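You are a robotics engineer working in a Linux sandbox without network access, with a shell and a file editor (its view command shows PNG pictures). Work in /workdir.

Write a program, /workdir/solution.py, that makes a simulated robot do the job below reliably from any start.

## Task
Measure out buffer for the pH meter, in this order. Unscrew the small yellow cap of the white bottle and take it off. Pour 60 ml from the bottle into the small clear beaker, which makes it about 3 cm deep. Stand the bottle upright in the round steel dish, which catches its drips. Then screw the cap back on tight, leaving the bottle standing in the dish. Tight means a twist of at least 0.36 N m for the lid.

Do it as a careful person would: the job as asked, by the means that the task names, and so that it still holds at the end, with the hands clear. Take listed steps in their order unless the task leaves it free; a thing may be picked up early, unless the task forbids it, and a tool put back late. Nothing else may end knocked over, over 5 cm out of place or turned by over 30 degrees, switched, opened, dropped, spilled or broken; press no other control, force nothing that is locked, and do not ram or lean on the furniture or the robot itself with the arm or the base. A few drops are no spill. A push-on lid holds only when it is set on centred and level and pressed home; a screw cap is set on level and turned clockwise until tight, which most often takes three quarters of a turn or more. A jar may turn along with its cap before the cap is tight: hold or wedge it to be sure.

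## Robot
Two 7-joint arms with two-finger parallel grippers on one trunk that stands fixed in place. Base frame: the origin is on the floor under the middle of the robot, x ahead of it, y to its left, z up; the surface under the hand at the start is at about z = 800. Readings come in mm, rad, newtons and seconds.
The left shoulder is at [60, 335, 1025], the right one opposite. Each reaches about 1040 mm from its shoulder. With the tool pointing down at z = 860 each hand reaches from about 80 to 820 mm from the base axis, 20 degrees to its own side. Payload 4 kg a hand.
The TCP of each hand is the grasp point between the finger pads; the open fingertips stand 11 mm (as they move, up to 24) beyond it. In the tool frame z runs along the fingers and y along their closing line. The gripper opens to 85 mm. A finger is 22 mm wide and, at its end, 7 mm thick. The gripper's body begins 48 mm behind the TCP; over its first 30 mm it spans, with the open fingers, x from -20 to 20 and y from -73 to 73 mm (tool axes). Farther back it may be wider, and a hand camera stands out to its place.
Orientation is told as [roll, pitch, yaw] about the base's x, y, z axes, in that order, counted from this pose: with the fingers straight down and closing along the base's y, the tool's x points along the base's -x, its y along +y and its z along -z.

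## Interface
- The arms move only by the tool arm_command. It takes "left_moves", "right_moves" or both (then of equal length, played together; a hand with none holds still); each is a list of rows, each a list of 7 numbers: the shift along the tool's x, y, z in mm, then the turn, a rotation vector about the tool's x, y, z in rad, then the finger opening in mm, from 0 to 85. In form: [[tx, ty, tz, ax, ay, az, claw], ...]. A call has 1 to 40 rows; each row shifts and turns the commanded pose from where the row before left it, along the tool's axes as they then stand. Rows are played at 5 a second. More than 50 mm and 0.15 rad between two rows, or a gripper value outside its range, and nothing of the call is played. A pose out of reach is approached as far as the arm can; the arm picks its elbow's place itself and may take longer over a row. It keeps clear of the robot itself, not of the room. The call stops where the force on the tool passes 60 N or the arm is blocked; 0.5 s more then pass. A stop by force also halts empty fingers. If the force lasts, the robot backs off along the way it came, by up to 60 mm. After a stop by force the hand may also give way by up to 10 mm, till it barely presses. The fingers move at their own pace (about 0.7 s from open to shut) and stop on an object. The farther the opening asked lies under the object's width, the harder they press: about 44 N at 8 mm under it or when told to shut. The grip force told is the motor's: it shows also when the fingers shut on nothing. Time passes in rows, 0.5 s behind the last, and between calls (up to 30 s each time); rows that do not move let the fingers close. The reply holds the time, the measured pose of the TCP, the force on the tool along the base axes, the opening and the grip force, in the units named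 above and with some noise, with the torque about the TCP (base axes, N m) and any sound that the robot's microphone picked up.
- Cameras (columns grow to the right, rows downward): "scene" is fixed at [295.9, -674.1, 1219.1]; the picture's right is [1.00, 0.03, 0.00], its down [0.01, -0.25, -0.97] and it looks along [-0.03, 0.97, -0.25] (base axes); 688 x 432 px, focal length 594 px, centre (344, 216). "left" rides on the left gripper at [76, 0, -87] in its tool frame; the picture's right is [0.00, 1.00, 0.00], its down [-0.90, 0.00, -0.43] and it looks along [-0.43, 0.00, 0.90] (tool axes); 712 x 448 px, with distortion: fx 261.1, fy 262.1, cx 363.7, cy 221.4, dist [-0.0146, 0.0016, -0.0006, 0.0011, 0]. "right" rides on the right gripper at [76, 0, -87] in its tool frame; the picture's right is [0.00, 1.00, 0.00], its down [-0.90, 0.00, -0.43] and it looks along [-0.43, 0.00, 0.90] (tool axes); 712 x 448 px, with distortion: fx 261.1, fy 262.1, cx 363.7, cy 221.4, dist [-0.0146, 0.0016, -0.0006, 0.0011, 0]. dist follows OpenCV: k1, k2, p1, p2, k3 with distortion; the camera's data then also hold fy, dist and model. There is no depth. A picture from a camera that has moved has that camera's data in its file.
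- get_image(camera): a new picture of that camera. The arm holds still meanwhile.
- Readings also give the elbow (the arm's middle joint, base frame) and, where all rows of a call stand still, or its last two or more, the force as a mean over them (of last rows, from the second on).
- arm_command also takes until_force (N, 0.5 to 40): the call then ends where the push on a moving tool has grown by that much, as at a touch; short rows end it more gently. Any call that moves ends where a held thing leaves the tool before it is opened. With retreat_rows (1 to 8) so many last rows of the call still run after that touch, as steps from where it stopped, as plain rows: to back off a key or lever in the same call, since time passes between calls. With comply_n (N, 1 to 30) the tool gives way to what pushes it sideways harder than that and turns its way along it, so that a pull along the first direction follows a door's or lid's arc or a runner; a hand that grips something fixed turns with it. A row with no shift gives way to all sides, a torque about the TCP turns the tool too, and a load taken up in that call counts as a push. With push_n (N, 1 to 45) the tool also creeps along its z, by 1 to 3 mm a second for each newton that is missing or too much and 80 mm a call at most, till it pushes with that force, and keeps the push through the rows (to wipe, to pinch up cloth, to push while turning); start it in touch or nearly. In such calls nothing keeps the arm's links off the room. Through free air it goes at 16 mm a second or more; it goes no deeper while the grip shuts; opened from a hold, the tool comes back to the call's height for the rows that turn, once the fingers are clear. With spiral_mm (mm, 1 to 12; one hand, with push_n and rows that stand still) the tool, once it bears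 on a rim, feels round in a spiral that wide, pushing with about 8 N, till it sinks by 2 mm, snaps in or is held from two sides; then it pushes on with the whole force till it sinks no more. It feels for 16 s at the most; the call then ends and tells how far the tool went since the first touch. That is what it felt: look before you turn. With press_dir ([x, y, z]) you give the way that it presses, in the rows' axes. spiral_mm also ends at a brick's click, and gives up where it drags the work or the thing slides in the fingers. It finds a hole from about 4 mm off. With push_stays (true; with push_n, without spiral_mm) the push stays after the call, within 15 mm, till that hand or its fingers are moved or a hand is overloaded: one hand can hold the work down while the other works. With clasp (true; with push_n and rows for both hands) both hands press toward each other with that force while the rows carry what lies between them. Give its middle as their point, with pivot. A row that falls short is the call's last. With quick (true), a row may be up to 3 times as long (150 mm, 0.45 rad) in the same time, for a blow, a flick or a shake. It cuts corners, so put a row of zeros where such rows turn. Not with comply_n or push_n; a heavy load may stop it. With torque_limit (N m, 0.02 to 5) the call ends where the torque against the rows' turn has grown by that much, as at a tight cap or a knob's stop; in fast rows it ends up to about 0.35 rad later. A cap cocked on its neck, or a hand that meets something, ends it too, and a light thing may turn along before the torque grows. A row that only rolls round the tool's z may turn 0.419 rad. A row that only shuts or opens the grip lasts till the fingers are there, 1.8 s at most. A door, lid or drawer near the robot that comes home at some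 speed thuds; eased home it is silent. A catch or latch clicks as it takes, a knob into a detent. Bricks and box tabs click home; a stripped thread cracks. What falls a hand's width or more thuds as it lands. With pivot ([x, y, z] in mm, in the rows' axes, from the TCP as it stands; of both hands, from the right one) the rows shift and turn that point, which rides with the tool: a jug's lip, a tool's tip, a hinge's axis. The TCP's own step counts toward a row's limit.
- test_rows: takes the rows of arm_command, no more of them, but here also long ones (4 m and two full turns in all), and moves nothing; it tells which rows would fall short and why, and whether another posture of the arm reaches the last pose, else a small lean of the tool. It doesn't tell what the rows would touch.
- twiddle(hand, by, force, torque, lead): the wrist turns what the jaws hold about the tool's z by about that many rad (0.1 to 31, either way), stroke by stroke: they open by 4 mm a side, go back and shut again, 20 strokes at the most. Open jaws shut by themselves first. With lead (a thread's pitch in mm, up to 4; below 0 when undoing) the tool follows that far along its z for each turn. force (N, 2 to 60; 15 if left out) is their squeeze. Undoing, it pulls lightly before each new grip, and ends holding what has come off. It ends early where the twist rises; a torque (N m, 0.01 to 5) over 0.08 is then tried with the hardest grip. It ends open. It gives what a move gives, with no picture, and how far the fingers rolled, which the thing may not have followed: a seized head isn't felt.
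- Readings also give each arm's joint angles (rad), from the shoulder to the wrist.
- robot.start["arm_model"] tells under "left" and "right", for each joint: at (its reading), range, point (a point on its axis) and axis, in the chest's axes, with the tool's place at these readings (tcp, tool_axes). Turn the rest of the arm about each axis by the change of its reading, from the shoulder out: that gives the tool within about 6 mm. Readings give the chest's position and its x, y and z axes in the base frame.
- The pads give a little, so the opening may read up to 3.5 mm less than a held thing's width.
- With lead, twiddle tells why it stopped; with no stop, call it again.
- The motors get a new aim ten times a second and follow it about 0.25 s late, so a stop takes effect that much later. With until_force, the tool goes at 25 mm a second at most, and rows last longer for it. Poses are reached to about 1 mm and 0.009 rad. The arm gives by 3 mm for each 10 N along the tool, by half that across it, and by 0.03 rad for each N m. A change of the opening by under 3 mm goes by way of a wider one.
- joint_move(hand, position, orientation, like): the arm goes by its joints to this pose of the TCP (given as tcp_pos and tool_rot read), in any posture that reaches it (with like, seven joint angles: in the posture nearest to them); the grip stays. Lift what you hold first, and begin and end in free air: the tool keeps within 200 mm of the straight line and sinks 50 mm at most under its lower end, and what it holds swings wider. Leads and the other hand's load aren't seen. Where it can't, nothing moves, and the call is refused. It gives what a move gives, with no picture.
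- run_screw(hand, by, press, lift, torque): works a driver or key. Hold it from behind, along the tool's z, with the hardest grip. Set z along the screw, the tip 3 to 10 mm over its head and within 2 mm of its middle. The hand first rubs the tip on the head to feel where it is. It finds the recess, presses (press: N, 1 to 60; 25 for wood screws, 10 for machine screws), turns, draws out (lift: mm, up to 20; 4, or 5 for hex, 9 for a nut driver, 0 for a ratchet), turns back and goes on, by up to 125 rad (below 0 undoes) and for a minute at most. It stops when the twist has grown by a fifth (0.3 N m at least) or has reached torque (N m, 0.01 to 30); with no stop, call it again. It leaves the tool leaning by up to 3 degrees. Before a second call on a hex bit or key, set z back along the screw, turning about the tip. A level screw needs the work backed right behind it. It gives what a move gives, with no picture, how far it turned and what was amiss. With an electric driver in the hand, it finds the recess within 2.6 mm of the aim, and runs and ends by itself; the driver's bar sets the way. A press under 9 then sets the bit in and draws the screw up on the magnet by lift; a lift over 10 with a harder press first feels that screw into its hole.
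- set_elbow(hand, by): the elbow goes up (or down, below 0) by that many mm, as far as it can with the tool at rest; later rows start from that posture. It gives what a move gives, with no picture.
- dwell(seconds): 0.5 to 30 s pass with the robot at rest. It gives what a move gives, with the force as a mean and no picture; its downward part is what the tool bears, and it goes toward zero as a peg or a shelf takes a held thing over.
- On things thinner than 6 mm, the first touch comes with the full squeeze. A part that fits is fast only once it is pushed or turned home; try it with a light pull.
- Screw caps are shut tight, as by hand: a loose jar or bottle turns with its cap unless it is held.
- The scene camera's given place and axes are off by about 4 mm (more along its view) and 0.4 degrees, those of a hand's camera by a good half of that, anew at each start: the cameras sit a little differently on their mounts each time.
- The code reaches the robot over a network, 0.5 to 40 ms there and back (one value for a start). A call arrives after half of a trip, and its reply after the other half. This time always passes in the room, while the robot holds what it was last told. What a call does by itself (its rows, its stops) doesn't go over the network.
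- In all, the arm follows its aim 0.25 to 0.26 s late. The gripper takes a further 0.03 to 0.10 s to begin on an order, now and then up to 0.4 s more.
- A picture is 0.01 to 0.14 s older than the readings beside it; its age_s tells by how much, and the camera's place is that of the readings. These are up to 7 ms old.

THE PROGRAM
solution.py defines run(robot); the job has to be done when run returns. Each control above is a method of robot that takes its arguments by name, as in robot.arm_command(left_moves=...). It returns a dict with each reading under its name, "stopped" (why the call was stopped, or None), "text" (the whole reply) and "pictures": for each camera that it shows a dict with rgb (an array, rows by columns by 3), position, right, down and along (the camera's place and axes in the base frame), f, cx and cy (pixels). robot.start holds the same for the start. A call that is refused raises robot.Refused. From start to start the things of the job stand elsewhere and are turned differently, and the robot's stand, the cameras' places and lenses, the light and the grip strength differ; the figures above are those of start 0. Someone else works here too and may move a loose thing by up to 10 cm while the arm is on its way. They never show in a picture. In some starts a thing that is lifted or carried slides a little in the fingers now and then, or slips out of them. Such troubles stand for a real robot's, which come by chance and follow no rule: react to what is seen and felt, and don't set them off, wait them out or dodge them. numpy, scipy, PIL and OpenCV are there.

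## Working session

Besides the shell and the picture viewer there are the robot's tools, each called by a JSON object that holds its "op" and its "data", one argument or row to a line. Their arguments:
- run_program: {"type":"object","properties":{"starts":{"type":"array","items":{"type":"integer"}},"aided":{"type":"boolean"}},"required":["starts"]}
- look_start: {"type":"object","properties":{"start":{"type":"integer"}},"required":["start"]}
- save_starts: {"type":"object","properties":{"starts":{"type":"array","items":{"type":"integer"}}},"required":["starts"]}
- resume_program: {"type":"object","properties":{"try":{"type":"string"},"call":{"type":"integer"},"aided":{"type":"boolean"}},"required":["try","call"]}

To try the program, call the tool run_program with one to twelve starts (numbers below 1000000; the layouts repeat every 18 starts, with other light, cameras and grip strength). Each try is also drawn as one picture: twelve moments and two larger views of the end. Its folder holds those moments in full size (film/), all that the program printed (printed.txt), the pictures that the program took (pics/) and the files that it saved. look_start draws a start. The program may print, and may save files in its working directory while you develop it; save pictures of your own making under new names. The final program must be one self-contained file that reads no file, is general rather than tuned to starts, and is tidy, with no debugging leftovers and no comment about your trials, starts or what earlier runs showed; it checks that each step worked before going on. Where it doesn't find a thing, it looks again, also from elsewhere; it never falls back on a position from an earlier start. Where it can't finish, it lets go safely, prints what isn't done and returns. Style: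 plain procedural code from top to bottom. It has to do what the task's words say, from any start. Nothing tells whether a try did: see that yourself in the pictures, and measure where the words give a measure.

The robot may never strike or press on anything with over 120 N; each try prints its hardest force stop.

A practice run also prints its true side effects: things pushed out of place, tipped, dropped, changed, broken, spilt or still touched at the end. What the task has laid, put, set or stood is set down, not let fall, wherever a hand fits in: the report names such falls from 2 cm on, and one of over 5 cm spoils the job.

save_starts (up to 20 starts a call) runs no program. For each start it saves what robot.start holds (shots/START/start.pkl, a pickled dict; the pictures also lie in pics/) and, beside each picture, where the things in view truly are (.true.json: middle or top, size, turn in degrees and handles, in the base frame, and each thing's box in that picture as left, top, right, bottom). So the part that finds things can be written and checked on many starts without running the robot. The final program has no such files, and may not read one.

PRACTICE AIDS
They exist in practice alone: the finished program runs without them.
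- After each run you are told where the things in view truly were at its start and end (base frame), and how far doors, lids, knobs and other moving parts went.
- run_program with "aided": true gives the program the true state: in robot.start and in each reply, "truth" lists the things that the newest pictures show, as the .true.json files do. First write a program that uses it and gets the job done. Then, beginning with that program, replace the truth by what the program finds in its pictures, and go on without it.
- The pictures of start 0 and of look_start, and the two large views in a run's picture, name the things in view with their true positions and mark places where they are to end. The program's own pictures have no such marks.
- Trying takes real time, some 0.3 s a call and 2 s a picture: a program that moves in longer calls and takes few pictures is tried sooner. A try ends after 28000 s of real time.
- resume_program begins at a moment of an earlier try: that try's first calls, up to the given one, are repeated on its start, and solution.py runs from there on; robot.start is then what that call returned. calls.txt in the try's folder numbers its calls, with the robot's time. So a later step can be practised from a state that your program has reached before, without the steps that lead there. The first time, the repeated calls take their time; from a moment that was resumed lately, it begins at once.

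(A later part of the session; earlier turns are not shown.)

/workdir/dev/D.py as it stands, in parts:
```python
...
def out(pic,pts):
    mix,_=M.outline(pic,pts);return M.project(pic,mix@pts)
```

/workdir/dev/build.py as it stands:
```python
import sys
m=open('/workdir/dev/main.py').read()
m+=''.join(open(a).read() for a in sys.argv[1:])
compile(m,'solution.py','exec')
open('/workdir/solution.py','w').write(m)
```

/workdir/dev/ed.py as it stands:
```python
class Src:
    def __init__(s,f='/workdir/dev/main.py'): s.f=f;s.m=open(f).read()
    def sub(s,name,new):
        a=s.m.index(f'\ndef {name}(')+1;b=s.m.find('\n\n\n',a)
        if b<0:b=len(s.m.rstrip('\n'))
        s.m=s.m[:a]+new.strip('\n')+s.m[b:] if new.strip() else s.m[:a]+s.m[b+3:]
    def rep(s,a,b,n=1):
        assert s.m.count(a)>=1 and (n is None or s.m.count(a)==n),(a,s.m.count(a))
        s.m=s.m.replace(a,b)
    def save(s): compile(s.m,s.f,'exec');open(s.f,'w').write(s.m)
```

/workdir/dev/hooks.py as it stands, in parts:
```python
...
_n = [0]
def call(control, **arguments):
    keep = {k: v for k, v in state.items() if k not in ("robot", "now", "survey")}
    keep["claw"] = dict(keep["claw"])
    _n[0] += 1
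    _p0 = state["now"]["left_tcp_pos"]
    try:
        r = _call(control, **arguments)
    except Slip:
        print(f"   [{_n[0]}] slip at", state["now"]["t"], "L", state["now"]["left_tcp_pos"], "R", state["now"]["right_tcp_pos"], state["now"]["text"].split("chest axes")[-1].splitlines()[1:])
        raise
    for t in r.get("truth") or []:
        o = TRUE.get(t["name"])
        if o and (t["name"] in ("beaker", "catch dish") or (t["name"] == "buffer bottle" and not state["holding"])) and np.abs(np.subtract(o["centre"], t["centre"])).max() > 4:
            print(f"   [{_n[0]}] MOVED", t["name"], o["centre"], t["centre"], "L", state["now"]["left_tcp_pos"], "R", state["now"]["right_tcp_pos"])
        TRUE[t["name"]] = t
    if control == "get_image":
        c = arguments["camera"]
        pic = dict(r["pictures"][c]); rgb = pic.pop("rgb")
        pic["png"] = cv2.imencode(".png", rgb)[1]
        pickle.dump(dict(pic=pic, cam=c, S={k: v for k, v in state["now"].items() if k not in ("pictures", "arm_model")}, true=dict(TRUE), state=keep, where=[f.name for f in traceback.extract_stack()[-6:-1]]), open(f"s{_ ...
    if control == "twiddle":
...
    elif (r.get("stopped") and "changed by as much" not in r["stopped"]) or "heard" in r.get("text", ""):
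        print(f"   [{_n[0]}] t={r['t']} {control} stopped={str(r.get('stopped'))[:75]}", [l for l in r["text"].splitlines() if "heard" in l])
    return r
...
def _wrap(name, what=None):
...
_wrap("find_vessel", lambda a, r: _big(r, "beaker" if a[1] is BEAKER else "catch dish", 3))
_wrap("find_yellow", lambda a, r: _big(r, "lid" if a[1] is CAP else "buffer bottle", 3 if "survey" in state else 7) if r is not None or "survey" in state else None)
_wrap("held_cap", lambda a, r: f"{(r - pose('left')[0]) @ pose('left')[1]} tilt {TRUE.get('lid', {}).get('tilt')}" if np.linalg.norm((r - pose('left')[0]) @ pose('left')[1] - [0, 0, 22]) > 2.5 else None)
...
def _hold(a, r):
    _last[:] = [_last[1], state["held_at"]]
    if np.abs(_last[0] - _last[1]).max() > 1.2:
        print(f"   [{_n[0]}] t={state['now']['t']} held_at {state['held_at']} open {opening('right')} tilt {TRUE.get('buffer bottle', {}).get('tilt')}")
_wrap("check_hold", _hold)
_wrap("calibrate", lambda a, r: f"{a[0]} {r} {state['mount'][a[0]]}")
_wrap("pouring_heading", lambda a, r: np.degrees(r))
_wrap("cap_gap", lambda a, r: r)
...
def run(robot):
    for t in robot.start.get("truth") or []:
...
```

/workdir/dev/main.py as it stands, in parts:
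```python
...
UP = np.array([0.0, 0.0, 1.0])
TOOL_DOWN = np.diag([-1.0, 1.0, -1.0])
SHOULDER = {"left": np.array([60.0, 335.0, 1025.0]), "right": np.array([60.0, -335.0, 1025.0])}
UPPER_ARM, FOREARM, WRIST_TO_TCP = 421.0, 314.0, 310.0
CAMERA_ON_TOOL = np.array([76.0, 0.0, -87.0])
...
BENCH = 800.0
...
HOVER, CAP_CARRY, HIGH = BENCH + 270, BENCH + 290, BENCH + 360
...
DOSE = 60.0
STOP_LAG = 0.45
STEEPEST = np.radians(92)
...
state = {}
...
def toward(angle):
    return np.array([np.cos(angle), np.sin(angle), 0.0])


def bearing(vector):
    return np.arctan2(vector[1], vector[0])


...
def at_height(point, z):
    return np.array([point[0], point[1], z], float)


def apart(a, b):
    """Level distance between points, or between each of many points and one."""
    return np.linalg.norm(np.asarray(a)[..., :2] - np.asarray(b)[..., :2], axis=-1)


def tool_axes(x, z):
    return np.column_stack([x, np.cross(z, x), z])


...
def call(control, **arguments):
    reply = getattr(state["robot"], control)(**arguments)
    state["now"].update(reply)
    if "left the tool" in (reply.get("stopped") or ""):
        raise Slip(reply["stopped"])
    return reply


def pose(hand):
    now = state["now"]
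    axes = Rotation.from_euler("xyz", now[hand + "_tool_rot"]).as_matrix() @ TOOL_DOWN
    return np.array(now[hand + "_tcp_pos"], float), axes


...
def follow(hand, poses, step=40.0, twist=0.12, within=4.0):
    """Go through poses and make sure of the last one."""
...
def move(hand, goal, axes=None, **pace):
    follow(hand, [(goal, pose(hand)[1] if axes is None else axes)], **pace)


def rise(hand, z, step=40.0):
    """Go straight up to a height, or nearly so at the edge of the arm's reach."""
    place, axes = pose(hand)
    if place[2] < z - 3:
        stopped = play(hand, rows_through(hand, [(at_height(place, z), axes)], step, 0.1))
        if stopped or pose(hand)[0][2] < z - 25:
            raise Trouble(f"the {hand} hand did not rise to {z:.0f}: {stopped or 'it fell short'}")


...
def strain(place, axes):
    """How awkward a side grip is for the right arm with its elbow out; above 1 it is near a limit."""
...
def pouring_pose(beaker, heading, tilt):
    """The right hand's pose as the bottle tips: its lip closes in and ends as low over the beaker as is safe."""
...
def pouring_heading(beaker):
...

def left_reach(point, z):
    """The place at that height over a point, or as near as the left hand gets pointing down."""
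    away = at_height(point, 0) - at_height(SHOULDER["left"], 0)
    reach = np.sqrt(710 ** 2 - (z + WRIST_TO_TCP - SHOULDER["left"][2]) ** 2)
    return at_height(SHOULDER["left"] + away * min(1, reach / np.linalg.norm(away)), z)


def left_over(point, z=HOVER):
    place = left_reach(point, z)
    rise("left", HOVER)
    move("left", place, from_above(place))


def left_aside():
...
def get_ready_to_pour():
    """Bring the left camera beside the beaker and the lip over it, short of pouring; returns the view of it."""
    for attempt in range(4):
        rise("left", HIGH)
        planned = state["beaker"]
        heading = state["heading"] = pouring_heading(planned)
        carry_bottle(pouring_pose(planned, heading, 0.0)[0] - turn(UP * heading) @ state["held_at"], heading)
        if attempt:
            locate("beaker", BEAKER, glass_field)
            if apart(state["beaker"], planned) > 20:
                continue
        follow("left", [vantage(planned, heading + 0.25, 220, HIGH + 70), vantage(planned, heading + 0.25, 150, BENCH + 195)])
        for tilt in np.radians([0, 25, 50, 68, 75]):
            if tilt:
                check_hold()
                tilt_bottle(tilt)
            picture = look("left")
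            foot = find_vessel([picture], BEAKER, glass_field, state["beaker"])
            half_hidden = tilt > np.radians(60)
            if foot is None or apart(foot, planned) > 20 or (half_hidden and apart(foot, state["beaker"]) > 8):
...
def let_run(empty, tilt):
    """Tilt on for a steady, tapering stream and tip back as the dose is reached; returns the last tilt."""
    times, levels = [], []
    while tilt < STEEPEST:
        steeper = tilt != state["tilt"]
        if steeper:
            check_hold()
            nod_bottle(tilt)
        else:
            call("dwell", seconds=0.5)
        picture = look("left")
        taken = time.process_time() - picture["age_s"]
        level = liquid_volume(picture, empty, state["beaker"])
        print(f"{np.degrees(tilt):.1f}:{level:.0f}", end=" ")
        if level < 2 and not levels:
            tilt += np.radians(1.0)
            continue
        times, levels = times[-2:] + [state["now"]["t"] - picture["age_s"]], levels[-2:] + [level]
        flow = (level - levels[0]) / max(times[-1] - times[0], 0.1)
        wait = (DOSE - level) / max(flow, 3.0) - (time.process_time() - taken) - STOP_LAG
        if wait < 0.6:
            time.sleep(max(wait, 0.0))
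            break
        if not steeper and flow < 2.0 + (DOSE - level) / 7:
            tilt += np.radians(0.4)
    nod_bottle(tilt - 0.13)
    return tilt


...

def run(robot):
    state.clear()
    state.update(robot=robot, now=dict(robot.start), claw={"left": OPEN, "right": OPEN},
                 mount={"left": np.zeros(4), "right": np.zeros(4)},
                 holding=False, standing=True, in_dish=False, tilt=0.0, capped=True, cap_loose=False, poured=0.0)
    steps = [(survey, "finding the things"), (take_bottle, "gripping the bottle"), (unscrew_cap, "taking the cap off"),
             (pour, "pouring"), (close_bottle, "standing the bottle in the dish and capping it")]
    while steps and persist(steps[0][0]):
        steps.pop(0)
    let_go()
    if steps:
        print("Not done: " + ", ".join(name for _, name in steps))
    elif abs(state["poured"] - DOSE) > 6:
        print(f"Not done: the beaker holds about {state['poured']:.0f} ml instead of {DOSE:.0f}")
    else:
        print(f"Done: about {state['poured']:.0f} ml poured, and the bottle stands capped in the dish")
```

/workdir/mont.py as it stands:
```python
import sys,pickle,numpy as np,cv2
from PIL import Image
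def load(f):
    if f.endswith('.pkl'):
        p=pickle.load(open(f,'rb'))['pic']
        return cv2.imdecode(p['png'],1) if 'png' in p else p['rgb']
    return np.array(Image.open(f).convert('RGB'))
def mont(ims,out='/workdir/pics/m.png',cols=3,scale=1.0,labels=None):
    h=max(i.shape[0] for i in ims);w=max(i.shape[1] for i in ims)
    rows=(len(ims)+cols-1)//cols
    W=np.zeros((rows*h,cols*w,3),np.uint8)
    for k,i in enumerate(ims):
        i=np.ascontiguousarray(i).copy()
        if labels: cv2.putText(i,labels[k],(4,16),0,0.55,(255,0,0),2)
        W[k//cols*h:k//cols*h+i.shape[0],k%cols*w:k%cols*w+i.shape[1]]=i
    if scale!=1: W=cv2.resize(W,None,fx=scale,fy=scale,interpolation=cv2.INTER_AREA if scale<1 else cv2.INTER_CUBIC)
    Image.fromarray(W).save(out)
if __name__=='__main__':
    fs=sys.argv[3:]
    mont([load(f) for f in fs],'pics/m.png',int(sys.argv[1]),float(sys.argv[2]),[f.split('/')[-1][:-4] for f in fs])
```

{"op": "run_program", "data": {
  "starts": [3,7,8,9,10,11],
  "aided": true
}}

```text
start 3: the program ran to its end; ended at 218 s after 150 calls; force stops 0; side effects: none; picture: runs/012_start3/film.png
truly, at the start (base frame, mm): buffer bottle middle [500.0, -74.0, 894.0], turned -28.0 degrees; beaker middle [508.0, -248.0, 835.0], turned 172.0 degrees; catch dish middle [448.0, 295.0, 823.0], turned 62.0 degrees; lid middle [500.0, -74.0, 983.0], turned -28.0 degrees; brass eyelet middle [650.0, -220.0, 802.0], turned 90.0 degrees; brass eyelet middle [650.0, -130.0, 802.0], turned 90.0 degrees; brass eyelet middle [680.0, -175.0, 802.0], turned 90.0 degrees; leather tab middle [640.0, -330.0, 802.0], turned -90.0 degrees; shoulder pad middle [690.0, 213.0, 806.0]; leather tab middle [710.0, -330.0, 802.0], turned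 -90.0 degrees; shoulder pad middle [690.0, 23.0, 806.0]
truly, at the end (base frame, mm): buffer bottle middle [444.0, 298.0, 898.0], turned -24.0 degrees; beaker middle [508.0, -248.0, 835.0], turned 172.0 degrees; catch dish middle [448.0, 295.0, 823.0], turned 62.0 degrees; lid middle [444.0, 298.0, 987.0], turned -20.0 degrees; shoulder pad middle [690.0, 213.0, 806.0]; shoulder pad middle [690.0, 23.0, 806.0]; shade card middle [680.0, 410.0, 802.0], turned -90.0 degrees; needle detector power switch middle [867.0, 294.0, 867.0], turned to -7.0 degrees (shut -7.0, open 7.0)
truly, parts that move: needle detector sense dial turns from 0 (shut) to 60 (open) degrees: 0 at the start, 0 to 0 on the way, 0 at the end; eyelet press ram slides from 0 (shut) to 42 (open) mm: -0 at the start, -0 to -0 on the way, -0 at the end; needle detector power switch turns from -7 (shut) to 7 (open) degrees: -7 at the start, -7 to -7 on the way, -7 at the end
[0] t=0.0 survey
   [7] calibrate right True [-0.25  1.98  3.01  0.13]
   [9] calibrate left True [ 0.59  1.34 -0.59 -3.07]
[9] t=8.3 grip_bottle
   [32] t=31.7 held_at [  1.01  -0.   110.17] open 78.9 tilt 0
[32] t=31.7 unscrew_cap
   [39] twiddle from [500.1, -73.5, 998.6] to [500.1, -74.1, 1007.6] 39.4 ['fingers rolled: -4.904', 'strokes: 3', 'stopped: it has come off its thread and is still held']
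[40] t=62.9 lay_cap_down
   [48] free_left_hand [0.74, 0.374, -0.283, 1.047, 0.106, 1.737, 1.765]
[48] t=87.2 pour
   [48] pouring_heading 95.0
   [54] t=94.7 held_at [  5.25  -0.   111.31] open 77.8 tilt 2
78.0:0 79.0:0 80.0:0 81.0:0 82.0:8 82.0:21 82.0:27 82.0:34 82.0:38 82.4:39 82.4:43 82.8:48 82.8:56 poured 59.983581483360304
[102] t=121.6 stand_in_dish
   [121] t=143.4 held_at [ -0.01  -0.   109.75] open 77.1 tilt 0
[121] t=143.4 pick_up_cap
[133] t=155.7 set_cap_on
   [137] held_cap [ 1.23 -0.   17.96] tilt 1
cap touches at [ 0.87  1.9  13.83] [ 0.47  1.14 17.96]
   [142] t=171.9 arm_command stopped=stopped in row 3 (left hand): it sank and bears again, or is held from two  []
[142] t=171.9 screw_cap_on
   [143] twiddle from [443.9, 298.8, 1001.8] to [443.9, 298.5, 1000.1] 57.9 ['fingers rolled: 4.241', 'strokes: 4', 'stopped: the twist at the wrist rose to the torque asked for']
   [146] cap_gap -0.5269953259664085
[146] t=212.1 release_bottle
Done: about 60 ml poured, and the bottle stands capped in the dish

start 7: the program ran to its end; ended at 227 s after 151 calls; force stops 0; side effects: none; picture: runs/012_start7/film.png
truly, at the start (base frame, mm): buffer bottle middle [573.0, -211.0, 894.0], turned -56.0 degrees; beaker middle [436.0, -275.0, 835.0], turned 123.0 degrees; catch dish middle [423.0, 351.0, 823.0], turned -141.0 degrees; lid middle [573.0, -211.0, 983.0], turned -56.0 degrees
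truly, at the end (base frame, mm): buffer bottle middle [422.0, 352.0, 898.0], turned -22.0 degrees; beaker middle [436.0, -275.0, 835.0], turned 123.0 degrees; catch dish middle [423.0, 351.0, 823.0], turned -141.0 degrees; lid middle [422.0, 352.0, 987.0], turned -30.0 degrees; shade card middle [680.0, 360.0, 802.0], turned -90.0 degrees; shoulder pad middle [690.0, 163.0, 806.0]; calibration tile middle [670.0, 490.0, 806.0], turned 90.0 degrees
truly, parts that move: eyelet press ram slides from 0 (shut) to 42 (open) mm: -0 at the start, -0 to -0 on the way, -0 at the end; needle detector sense dial turns from 0 (shut) to 60 (open) degrees: 0 at the start, 0 to 0 on the way, 0 at the end; needle detector power switch turns from -7 (shut) to 7 (open) degrees: -7 at the start, -7 to -7 on the way, -7 at the end; inspection bench second door turns from 0 (shut) to 100 (open) degrees: 0 at the start, 0 to 0 on the way, 0 at the end
[0] t=0.0 survey
   [6] calibrate right True [-0.29  2.16 -2.9  -1.63]
   [8] calibrate left True [ 1.41  0.4  -3.21 -0.59]
[8] t=9.8 grip_bottle
   [24] t=29.9 held_at [ -0.73  -0.   111.42] open 77.4 tilt 0
[24] t=29.9 unscrew_cap
[24] t=29.9 stand_on_bench
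   [37] t=44.8 held_at [ -0.51  -0.   110.04] open 76.7 tilt 0
   [42] twiddle from [449.8, -99.1, 998.0] to [448.3, -100.3, 1006.7] 39.0 ['fingers rolled: -4.904', 'strokes: 3', 'stopped: it has come off its thread and is still held']
[43] t=72.4 lay_cap_down
   [51] free_left_hand [0.689, 0.204, -0.124, 1.265, 0.024, 1.676, 1.824]
[51] t=96.4 pour
   [51] pouring_heading 97.5
78.0:0 79.0:0 80.0:0 81.0:0 82.0:10 82.0:23 82.0:33 82.0:41 82.0:44 82.0:46 82.4:48 82.4:51 82.8:54 82.8:58 poured 59.95223483564501
[107] t=132.7 stand_in_dish
[126] t=158.0 pick_up_cap
[137] t=171.0 set_cap_on
cap touches at [-0.02 -0.16  5.46] [-0.34  0.04 20.96]
[143] t=180.7 screw_cap_on
   [144] twiddle from [422.0, 350.8, 1005.1] to [422.6, 352.2, 1002.8] 58.0 ['fingers rolled: 4.241', 'strokes: 4', 'stopped: the twist at the wrist rose to the torque asked for']
   [147] cap_gap -0.795778852210954
[147] t=220.7 release_bottle
Done: about 60 ml poured, and the bottle stands capped in the dish

start 8: the program ran to its end; ended at 151 s after 95 calls; force stops 0; side effects: none; picture: runs/012_start8/film.png
truly, at the start (base frame, mm): buffer bottle middle [483.0, -207.0, 894.0], turned 156.0 degrees; beaker middle [533.0, -457.0, 835.0], turned 141.0 degrees; catch dish middle [380.0, 331.0, 823.0], turned -168.0 degrees; lid middle [483.0, -207.0, 983.0], turned 156.0 degrees; leather tab middle [590.0, -330.0, 802.0], turned -90.0 degrees; brass eyelet middle [600.0, -220.0, 802.0], turned 90.0 degrees
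truly, at the end (base frame, mm): buffer bottle middle [319.0, -187.0, 894.0], turned -176.0 degrees; beaker middle [533.0, -457.0, 835.0], turned 141.0 degrees; catch dish middle [380.0, 331.0, 823.0], turned -168.0 degrees; leather tab middle [590.0, -330.0, 802.0], turned -90.0 degrees; leather tab middle [660.0, -330.0, 802.0], turned -90.0 degrees; eyelet press ram middle [820.0, -220.0, 937.0], slid to -0.0 (shut 0.0, open 42.0); brass eyelet middle [600.0, -220.0, 802.0], turned 90.0 degrees; tread block middle [630.0, -460.0, 806.0], turned -87.0 degrees; hardness tester power switch middle [826.0, -500.0, 1007.0], turned to -7.0 degrees (shut -7.0, open 7.0); brass eyelet middle [630.0, -175.0, 802.0], turned 90.0 degrees; hardness tester head middle [856.0, -500.0, 1042.0], slid to 68.9 (shut 0.0, open 70.0); brass eyelet middle [600.0, -130.0, 802.0], turned 90.0 degrees; tread block middle [630.0, -550.0, 806.0], turned -95.0 degrees; eyelet press lever middle [917.0, -220.0, 1211.0], turned to -0.0 degrees (shut 0.0, open 70.0); lid middle [318.0, 21.0, 808.0], turned 39.0 degrees; hardness tester middle [875.0, -500.0, 985.0], turned -90.0 degrees
truly, parts that move: hardness tester power switch turns from -7 (shut) to 7 (open) degrees: -7 at the start, -7 to -7 on the way, -7 at the end; eyelet press ram slides from 0 (shut) to 42 (open) mm: -0 at the start, -0 to -0 on the way, -0 at the end; hardness tester head slides from 0 (shut) to 70 (open) mm: 68.9 at the start, 68.9 to 68.9 on the way, 68.9 at the end; needle detector sense dial turns from 0 (shut) to 60 (open) degrees: 0 at the start, 0 to 0 on the way, 0 at the end; eyelet press lever turns from 0 (shut) to 70 (open) degrees: -0 at the start, -0 to -0 on the way, -0 at the end
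[0] t=0.0 survey
   [6] calibrate right True [ 1.71  1.21 -1.02 -0.48]
   [8] calibrate left True [-0.33 -1.76  0.8   1.73]
[8] t=7.9 grip_bottle
   [22] t=25.7 held_at [ -1.24  -0.   110.06] open 79.3 tilt 0
[22] t=25.7 unscrew_cap
[22] t=25.7 stand_on_bench
Trouble: the bottle has left the fingers
[23] t=27.9 recover
   [24] MOVED buffer bottle [482.0, -208.0, 922.0] [482.0, -208.0, 894.0] L [400.3, 480.8, 1159.6] R [483.3, -208.4, 1004.5]
[27] t=34.6 grip_bottle
[42] t=49.5 unscrew_cap
[42] t=49.5 stand_on_bench
   [44] t=51.6 held_at [  1.35  -0.   110.74] open 78.3 tilt 0
   [55] t=63.6 held_at [ -0.38  -0.   110.02] open 78.4 tilt 0
   [60] twiddle from [420.7, -126.7, 998.9] to [419.1, -127.8, 1006.2] 38.8 ['fingers rolled: -4.904', 'strokes: 3', 'stopped: it has come off its thread and is still held']
[61] t=92.6 lay_cap_down
   [69] free_left_hand [0.719, 0.225, -0.209, 1.243, 0.051, 1.679, 1.805]
[69] t=117.2 pour
   [69] pouring_heading 65.0
Trouble: the left hand did not get to [ 622. -395.  945.]: it fell short
[76] t=129.4 recover
[76] t=129.4 pour
Trouble: the left hand did not rise to 1160: it fell short
[77] t=130.3 recover
[77] t=130.3 pour
Trouble: the left hand did not rise to 1160: it fell short
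[78] t=131.2 recover
[78] t=131.2 pour
Trouble: the left hand did not rise to 1160: it fell short
[79] t=132.2 stand_on_bench
[91] t=145.2 release_bottle
Trouble while letting go: the left hand did not rise to 1160: it fell short
Not done: pouring, standing the bottle in the dish and capping it

start 9: the program ran to its end; ended at 213 s after 136 calls; force stops 0; side effects: none; picture: runs/012_start9/film.png
truly, at the start (base frame, mm): buffer bottle middle [439.0, -11.0, 894.0], turned -17.0 degrees; beaker middle [281.0, -132.0, 835.0], turned -83.0 degrees; catch dish middle [423.0, 334.0, 823.0], turned -54.0 degrees; lid middle [439.0, -11.0, 983.0], turned -17.0 degrees; brass eyelet middle [600.0, -130.0, 802.0], turned 90.0 degrees; brass eyelet middle [600.0, -220.0, 802.0], turned 90.0 degrees; brass eyelet middle [630.0, -175.0, 802.0], turned 90.0 degrees; leather tab middle [590.0, -330.0, 802.0], turned -90.0 degrees; shoulder pad middle [640.0, 23.0, 806.0]; leather tab middle [660.0, -330.0, 802.0], turned -90.0 degrees; eyelet press ram middle [820.0, -220.0, 937.0], slid to -0.0 (shut 0.0, open 42.0)
truly, at the end (base frame, mm): buffer bottle middle [423.0, 337.0, 898.0], turned -14.0 degrees; beaker middle [281.0, -132.0, 835.0], turned -83.0 degrees; catch dish middle [423.0, 334.0, 823.0], turned -54.0 degrees; lid middle [423.0, 337.0, 987.0], turned -2.0 degrees; shoulder pad middle [640.0, 213.0, 806.0]; shade card middle [630.0, 410.0, 802.0], turned -90.0 degrees; shoulder pad middle [640.0, 23.0, 806.0]; needle detector power switch middle [817.0, 293.0, 867.0], turned to -7.0 degrees (shut -7.0, open 7.0); calibration tile middle [620.0, 540.0, 806.0], turned 90.0 degrees
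truly, parts that move: eyelet press ram slides from 0 (shut) to 42 (open) mm: -0 at the start, -0 to -0 on the way, -0 at the end; needle detector sense dial turns from 0 (shut) to 60 (open) degrees: 0 at the start, 0 to 0 on the way, 0 at the end; needle detector power switch turns from -7 (shut) to 7 (open) degrees: -7 at the start, -7 to -7 on the way, -7 at the end; colour meter read button slides from 0 (shut) to 3 (open) mm: -0 at the start, -0 to -0 on the way, -0 at the end
[0] t=0.0 survey
   [6] calibrate right True [-0.19  1.03 -5.73 -0.56]
   [8] calibrate left True [-0.66 -0.73 -2.38 -0.44]
[8] t=7.5 grip_bottle
   [25] t=27.3 held_at [  0.3   -0.   108.86] open 78.7 tilt 0
[25] t=27.3 unscrew_cap
   [31] twiddle from [439.7, -11.3, 999.1] to [439.1, -10.7, 1007.5] 39.2 ['fingers rolled: -5.253', 'strokes: 3', 'stopped: it has come off its thread and is still held']
[32] t=57.4 lay_cap_down
   [40] free_left_hand [0.649, 0.063, -0.052, 1.429, 0.002, 1.651, 1.854]
[40] t=82.3 pour
   [40] pouring_heading 150.0
78.0:0 79.0:0 80.0:0 81.0:0 82.0:11 82.0:22 82.0:32 82.0:38 82.0:43 82.0:45 82.4:50 82.4:55 poured 58.59509748319209
[91] t=118.6 stand_in_dish
   [98] t=129.0 held_at [  0.26  -0.   108.98] open 78.7 tilt 0
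   [110] t=141.7 held_at [  0.09  -0.   110.49] open 79.0 tilt 0
[110] t=141.7 pick_up_cap
[121] t=153.9 set_cap_on
   [125] held_cap [-1.73 -0.16 20.19] tilt 0
cap touches at [ 0.05 -0.27 14.1 ] [-0.58 -1.53 20.2 ]
   [128] t=167.1 arm_command stopped=stopped in row 3 (left hand): it sank and bears again, or is held from two  []
[128] t=167.1 screw_cap_on
   [129] twiddle from [422.2, 336.1, 1004.9] to [423.3, 337.4, 1003.2] 58.6 ['fingers rolled: 4.241', 'strokes: 4', 'stopped: the twist at the wrist rose to the torque asked for']
   [132] cap_gap -0.7461829727871913
[132] t=207.5 release_bottle
Done: about 59 ml poured, and the bottle stands capped in the dish

start 10: the program ran to its end; ended at 142 s after 112 calls; force stops 0; side effects: none; picture: runs/012_start10/film.png
truly, at the start (base frame, mm): buffer bottle middle [303.0, -142.0, 894.0], turned -153.0 degrees; beaker middle [528.0, -268.0, 835.0], turned 83.0 degrees; catch dish middle [425.0, 242.0, 823.0], turned -45.0 degrees; lid middle [303.0, -142.0, 983.0], turned -153.0 degrees; brass eyelet middle [600.0, -220.0, 802.0], turned 90.0 degrees; leather tab middle [590.0, -330.0, 802.0], turned -90.0 degrees; brass eyelet middle [600.0, -130.0, 802.0], turned 90.0 degrees; brass eyelet middle [630.0, -175.0, 802.0], turned 90.0 degrees; leather tab middle [660.0, -330.0, 802.0], turned -90.0 degrees; shoulder pad middle [640.0, 23.0, 806.0]
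truly, at the end (base frame, mm): buffer bottle middle [378.0, -155.0, 894.0], turned -175.0 degrees; beaker middle [528.0, -268.0, 835.0], turned 83.0 degrees; catch dish middle [425.0, 242.0, 823.0], turned -45.0 degrees; brass eyelet middle [600.0, -220.0, 802.0], turned 90.0 degrees; leather tab middle [590.0, -330.0, 802.0], turned -90.0 degrees; eyelet press ram middle [820.0, -220.0, 937.0], slid to -0.0 (shut 0.0, open 42.0); brass eyelet middle [600.0, -130.0, 802.0], turned 90.0 degrees; brass eyelet middle [630.0, -175.0, 802.0], turned 90.0 degrees; shoulder pad middle [640.0, 23.0, 806.0]; leather tab middle [660.0, -330.0, 802.0], turned -90.0 degrees; lid middle [319.0, 30.0, 808.0], turned 82.0 degrees; tread block middle [630.0, -460.0, 806.0], turned -87.0 degrees; needle detector sense dial middle [809.0, 89.0, 872.0], turned to 0.0 degrees (shut 0.0, open 60.0)
truly, parts that move: eyelet press ram slides from 0 (shut) to 42 (open) mm: -0 at the start, -0 to -0 on the way, -0 at the end; needle detector sense dial turns from 0 (shut) to 60 (open) degrees: 0 at the start, 0 to 0 on the way, 0 at the end
[0] t=0.0 survey
   [6] calibrate right True [ 0.8  -0.02 -1.46 -0.01]
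   [8] calibrate left True [ 0.88 -0.11 -3.57  1.51]
[8] t=9.7 grip_bottle
   [14] find_yellow buffer bottle [ 301.27 -138.75  800.02] err [-1.73  3.25  0.02]
   [24] t=28.3 held_at [  0.15   0.   107.31] open 78.9 tilt 0
[24] t=28.3 unscrew_cap
   [30] twiddle from [304.3, -141.4, 1000.5] to [303.6, -142.3, 1009.2] 39.5 ['fingers rolled: -5.079', 'strokes: 3', 'stopped: it has come off its thread and is still held']
[31] t=58.7 lay_cap_down
   [39] free_left_hand [0.717, 0.209, -0.185, 1.262, 0.038, 1.679, 1.812]
[39] t=82.2 pour
   [39] pouring_heading 90.0
   [51] t=94.4 held_at [ -0.86   0.   105.8 ] open 78.9 tilt 50
78.0:0 79.0:0 80.0:0 81.0:0 82.0:10 82.0:25 82.0:37 82.0:43 82.0:46 82.0:51 82.0:55 82.0:54 82.4:57 poured 57.22671737234876
[92] t=118.5 stand_in_dish
Trouble: the left hand did not rise to 1160: it fell short
[93] t=120.6 recover
[93] t=120.6 stand_in_dish
Trouble: the left hand did not rise to 1160: it fell short
[94] t=122.0 recover
[94] t=122.0 stand_in_dish
Trouble: the left hand did not rise to 1160: it fell short
[95] t=123.2 recover
[95] t=123.2 stand_in_dish
Trouble: the left hand did not rise to 1160: it fell short
[96] t=124.3 stand_on_bench
   [97] t=124.3 held_at [  1.6    0.   107.61] open 77.8 tilt 1
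   [99] t=126.0 held_at [  3.25   0.   108.59] open 77.3 tilt 1
   [101] t=130.2 held_at [  4.81   0.   109.08] open 76.8 tilt 2
   [108] t=135.8 held_at [ -0.79   0.   110.33] open 76.8 tilt 0
[108] t=135.8 release_bottle
Not done: standing the bottle in the dish and capping it

start 11: the program ran to its end; ended at 268 s after 188 calls; force stops 0; side effects: none; picture: runs/012_start11/film.png
truly, at the start (base frame, mm): buffer bottle middle [410.0, -164.0, 894.0], turned 95.0 degrees; beaker middle [583.0, -250.0, 835.0], turned -18.0 degrees; catch dish middle [445.0, 316.0, 823.0], turned 129.0 degrees; lid middle [410.0, -164.0, 983.0], turned 95.0 degrees; leather tab middle [640.0, -330.0, 802.0], turned -90.0 degrees; brass eyelet middle [650.0, -220.0, 802.0], turned 90.0 degrees; shoulder pad middle [690.0, 23.0, 806.0]
truly, at the end (base frame, mm): buffer bottle middle [441.0, 328.0, 898.0], turned 95.0 degrees; beaker middle [583.0, -250.0, 835.0], turned -18.0 degrees; catch dish middle [445.0, 316.0, 823.0], turned 129.0 degrees; lid middle [441.0, 328.0, 987.0], turned 97.0 degrees; shoulder pad middle [690.0, 213.0, 806.0]; shade card middle [680.0, 410.0, 802.0], turned -90.0 degrees; shoulder pad middle [690.0, 23.0, 806.0]; needle detector power switch middle [867.0, 294.0, 867.0], turned to -7.0 degrees (shut -7.0, open 7.0); calibration tile middle [670.0, 540.0, 806.0], turned 90.0 degrees
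truly, parts that move: eyelet press ram slides from 0 (shut) to 42 (open) mm: -0 at the start, -0 to -0 on the way, -0 at the end; hardness tester power switch turns from -7 (shut) to 7 (open) degrees: -7 at the start, -7 to -7 on the way, -7 at the end; needle detector sense dial turns from 0 (shut) to 60 (open) degrees: 0 at the start, 0 to 0 on the way, 0 at the end; needle detector power switch turns from -7 (shut) to 7 (open) degrees: -7 at the start, -7 to -7 on the way, -7 at the end
[0] t=0.0 survey
   [6] calibrate right True [-1.25  0.21  2.42 -0.38]
   [8] calibrate left True [-0.79  1.88 -0.99 -1.68]
[8] t=10.9 grip_bottle
   [14] find_yellow buffer bottle [ 410.15 -159.74  800.02] err [0.15 4.26 0.02]
   [26] t=31.5 held_at [ -0.04   0.   107.56] open 78.2 tilt 0
[26] t=31.5 unscrew_cap
[26] t=31.5 stand_on_bench
Trouble: the bottle has left the fingers
[27] t=34.8 recover
[31] t=42.3 grip_bottle
   [39] find_yellow buffer bottle [ 408.75 -156.57  800.01] err [-0.25  4.43  0.01]
[54] t=62.1 unscrew_cap
[54] t=62.1 stand_on_bench
   [67] t=74.8 held_at [  0.04   0.   109.52] open 77.6 tilt 0
   [73] twiddle from [391.3, -147.5, 1001.1] to [390.1, -147.0, 1009.9] 39.1 ['fingers rolled: -4.904', 'strokes: 3', 'stopped: it has come off its thread and is still held']
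[74] t=104.4 lay_cap_down
   [76] held_cap [ 0.56 -0.69 24.67] tilt 0
   [82] free_left_hand [0.681, 0.291, -0.26, 1.161, 0.077, 1.698, 1.784]
[82] t=128.3 pour
   [82] pouring_heading 85.0
   [88] t=137.0 held_at [  3.76   0.   114.64] open 76.9 tilt 2
78.0:0 79.0:0 80.0:0 81.0:0 82.0:8 82.0:21 82.0:30 82.0:35 82.0:39 82.4:41 82.4:43 82.8:46 82.8:51 82.8:57 poured 60.7872937873726
[138] t=165.0 stand_in_dish
   [142] t=173.5 held_at [  3.     0.   115.02] open 76.9 tilt 2
   [158] t=190.6 held_at [ -1.23   0.   110.6 ] open 76.8 tilt 0
[158] t=190.6 pick_up_cap
[170] t=203.9 set_cap_on
cap touches at [ 0.05 -0.94 12.11] [ 0.15  0.36 21.58]
   [180] t=222.0 arm_command stopped=stopped in row 3 (left hand): it sank and bears again, or is held from two  []
[180] t=222.0 screw_cap_on
   [181] twiddle from [441.1, 328.8, 1005.9] to [441.2, 328.4, 1004.3] 58.4 ['fingers rolled: 4.241', 'strokes: 4', 'stopped: the twist at the wrist rose to the torque asked for']
   [184] cap_gap -0.8186380924302183
[184] t=262.5 release_bottle
Done: about 61 ml poured, and the bottle stands capped in the dish
```

```bash
cd /workdir/dev && python3 - <<'E'
from ed import Src
s=Src()
s.sub('left_reach','')
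s.rep('''def rise(hand, z, step=40.0):''','''def left_reach(place, axes=TOOL_DOWN):
    """A place for the left hand, drawn in level toward its shoulder if the wrist would be too far out."""
    wrist = place - WRIST_TO_TCP * axes[:, 2] - SHOULDER["left"]
    room = np.sqrt(REACH ** 2 - wrist[2] ** 2)
    return place - at_height(wrist, 0) * max(0.0, 1 - room / np.linalg.norm(wrist[:2]))


def rise(hand, z, step=40.0):''')
s.sub('rise','''
def rise(hand, z, step=40.0):
    place, axes = pose(hand)
    if place[2] < z - 3:
        goal = at_height(place, z)
        move(hand, left_reach(goal, axes) if hand == "left" else goal, step=step, within=8.0)
''')
s.rep('place = left_reach(point, z)','place = left_reach(at_height(point, z))')
s.rep('''    rise("left", HOVER)
    place = left_reach(pose("left")[0], HIGH)
    move("left", place)
''','''    rise("left", HIGH)
    place = pose("left")[0]
''')
s.rep('UPPER_ARM, FOREARM, WRIST_TO_TCP = 421.0, 314.0, 310.0','UPPER_ARM, FOREARM, WRIST_TO_TCP, REACH = 421.0, 314.0, 310.0, 710.0')
s.sub('vantage','''
def vantage(beaker, heading):
    """The left hand's way to a side view of the beaker: it leans, comes round and stays back as its reach needs."""
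    for effort in np.arange(0.0, 3.0, 0.1):
        lean, stretch = np.interp(effort, [0, 1], [0.26, 0.87]), max(effort - 1, 0)
        direction = heading + 0.25 + 0.45 * min(stretch, 1)
        axes = tool_axes(toward(direction + np.pi / 2), -np.sin(lean) * toward(direction) - np.cos(lean) * UP)
        place = at_height(beaker + (150 + 80 * stretch) * toward(direction), BENCH + 195) - axes @ CAMERA_ON_TOOL
        if np.linalg.norm(place - WRIST_TO_TCP * axes[:, 2] - SHOULDER["left"]) < REACH - 40:
            break
    return [(left_reach(at_height(place + 70 * toward(direction), HIGH), axes), axes), (place, axes)]
''')
s.rep('''follow("left", [vantage(planned, heading + 0.25, 220, HIGH + 70), vantage(planned, heading + 0.25, 150, BENCH + 195)])''','''follow("left", vantage(planned, heading))''')
s.rep('max(flow, 3.0)','max(flow, 2.0)')
s.rep('STOP_LAG = 0.45','STOP_LAG = 0.4')
s.save()
h=Src('/workdir/dev/hooks.py')
h.rep('''def run(robot):''','''WEIGH = True
_tilt = tilt_bottle
_w = {}
def _load():
    return np.mean([-call("dwell", seconds=30)["right_mean force"][2] for _ in range(2)])
def tilt_bottle(tilt):
    if WEIGH and "full" not in _w:
        _w["full"] = _load()
    _tilt(tilt)
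    if WEIGH and state["poured"] and "rest" not in _w:
        _w["rest"] = _load()
        print("WEIGHED", _w, (_w["full"] - _w["rest"]) / 0.00981, "seen", state["poured"])
def run(robot):
    _w.clear()''')
h.save()
E
cat ../kin.py | head -50; cat > t15.py <<'E'
from D import *
from main import *
state.update(held_at=110*UP,dish=np.array([400,300,800.]))
for b in [(533,-457),(459,-447),(528,-268),(583,-250),(559,-156),(281,-132),(304,-48),(527,15),(600,-520),(660,-300),(400,-550),(280,-450),(620,80)]:
    b=np.array([*b,800.]);h=pouring_heading(b);(p0,a),(p,a)=vantage(b,h)
    eye=p+a@CAMERA_ON_TOOL
    bot=pouring_pose(b,h,0.0)[0]
    print(b[:2],'h',round(np.degrees(h)),'strain',round(max(strain(*pouring_pose(b,h,t)) for t in (0,1.5)),2),'p0',p0.round(),'p',p.round(),'lean',round(np.degrees(np.arccos(-a[2,2]))),'dir',round(np.degrees(bearing(eye-b)-h)),'back',apart(eye,b).round(),'wrist',np.linalg.norm(p-310*a[:,2]-SHOULDER['left']).round(),'eye-bottle',apart(eye,bot).round(),'tcp-beaker',apart(p,b).round())
E
python3 t15.py
```

```text
import numpy as np,pickle
from scipy.spatial.transform import Rotation as Rot
def fk(m,q,chest=np.array([0,0,1024.8])):
    R=np.eye(3);p=np.zeros(3);pts=[];axs=[]
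    for a,c,q0,qi in zip(m['axis'],m['point'],m['at'],q):
        a=np.array(a)/np.linalg.norm(a);c=np.array(c)
        pts.append(R@c+p+chest);axs.append(R@a)
        Ri=Rot.from_rotvec(a*(qi-q0)).as_matrix()
        p=R@(c-Ri@c)+p;R=R@Ri
    return R@np.array(m['tcp'])+p+chest,R@np.array(m['tool_axes']).T,np.array(pts),np.array(axs)
if __name__=='__main__':
    np.set_printoptions(precision=3,suppress=True,linewidth=150)
    for i in range(18):
        s=pickle.load(open(f'shots/{i}/start.pkl','rb'))
        print(i,s['left_joint angles'],s['right_joint angles'])
    for i in (0,5):
      s=pickle.load(open(f'shots/{i}/start.pkl','rb'))
      for h in('left','right'):
        p,R,pts,axs=fk(s['arm_model'][h],np.zeros(7));print(h,p,R,np.hstack([pts,axs]),sep='\n')
[ 533. -457.] h 65 strain 0.28 p0 [ 581. -239. 1160.] p [ 590. -309.  939.] lean 50 dir 32 back 206.0 wrist 656.0 eye-bottle 174.0 tcp-beaker 159.0
[ 459. -447.] h 70 strain 0.37 p0 [ 537. -278. 1160.] p [ 536. -348.  939.] lean 50 dir 19 back 166.0 wrist 664.0 eye-bottle 164.0 tcp-beaker 125.0
[ 528. -268.] h 90 strain 0.27 p0 [ 547.  -54. 1160.] p [ 570. -126.  911.] lean 15 dir 14 back 150.0 wrist 649.0 eye-bottle 160.0 tcp-beaker 149.0
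[ 583. -250.] h 85 strain 0.37 p0 [ 614.  -55. 1160.] p [ 641. -131.  919.] lean 29 dir 14 back 150.0 wrist 662.0 eye-bottle 160.0 tcp-beaker 132.0
[ 559. -156.] h 92 strain 0.44 p0 [ 575.   55. 1160.] p [595. -12. 911.] lean 15 dir 14 back 150.0 wrist 608.0 eye-bottle 160.0 tcp-beaker 149.0
[ 281. -132.] h 150 strain 0.75 p0 [ 111.   -5. 1160.] p [179. -24. 911.] lean 15 dir 14 back 150.0 wrist 388.0 eye-bottle 160.0 tcp-beaker 149.0
[304. -48.] h 140 strain 0.42 p0 [ 159.  106. 1160.] p [222.  76. 911.] lean 15 dir 14 back 150.0 wrist 305.0 eye-bottle 160.0 tcp-beaker 149.0
[527.  15.] h 105 strain 0.59 p0 [ 496.  225. 1160.] p [531. 164. 911.] lean 15 dir 14 back 150.0 wrist 481.0 eye-bottle 160.0 tcp-beaker 149.0
[ 600. -520.] h 55 strain 0.33 p0 [ 631. -200. 1160.] p [ 655. -279.  939.] lean 50 dir 40 back 302.0 wrist 696.0 eye-bottle 248.0 tcp-beaker 247.0
[ 660. -300.] h 72 strain 0.48 p0 [ 691.  -87. 1160.] p [ 706. -155.  939.] lean 50 dir 30 back 198.0 wrist 659.0 eye-bottle 172.0 tcp-beaker 152.0
[ 400. -550.] h 55 strain 0.37 p0 [ 476. -333. 1160.] p [ 476. -403.  939.] lean 50 dir 35 back 214.0 wrist 661.0 eye-bottle 176.0 tcp-beaker 166.0
[ 280. -450.] h 90 strain 0.9 p0 [ 305. -240. 1160.] p [ 322. -308.  911.] lean 15 dir 14 back 150.0 wrist 642.0 eye-bottle 160.0 tcp-beaker 149.0
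[620.  80.] h 95 strain 0.77 p0 [ 626.  292. 1160.] p [649. 226. 911.] lean 15 dir 14 back 150.0 wrist 594.0 eye-bottle 160.0 tcp-beaker 149.0
```

```bash
cd /workdir && python3 - <<'E'
import sys;sys.path.insert(0,'dev')
from ed import Src
h=Src('/workdir/dev/hooks.py')
h.rep('_wrap("calibrate", lambda a, r: f"{a[0]} {r} {state[\'mount\'][a[0]]}")','_wrap("calibrate", lambda a, r: None if r else f"{a[0]} failed")')
h.rep('_wrap("free_left_hand", lambda a, r: state["now"]["left_joint angles"])\n','')
h.rep('_wrap("pouring_heading", lambda a, r: np.degrees(r))\n','')
h.rep('''print(f"   [{_n[0]}] twiddle from", _p0, "to", r["left_tcp_pos"], r["left_opening"], r["text"].split("chest axes")[-1].splitlines()[1:])''','''print(f"   [{_n[0]}] twiddle dz {r['left_tcp_pos'][2] - _p0[2]:.1f}", " ".join(r["text"].split("chest axes")[-1].splitlines()[1:])[15:75])''')
h.rep('3 if "survey" in state else 7','5 if "survey" in state else 8')
h.rep('.max() > 1.2','.max() > 2.5')
h.save()
E
python3 dev/build.py dev/hooks.py
```

```text
(no output)
```

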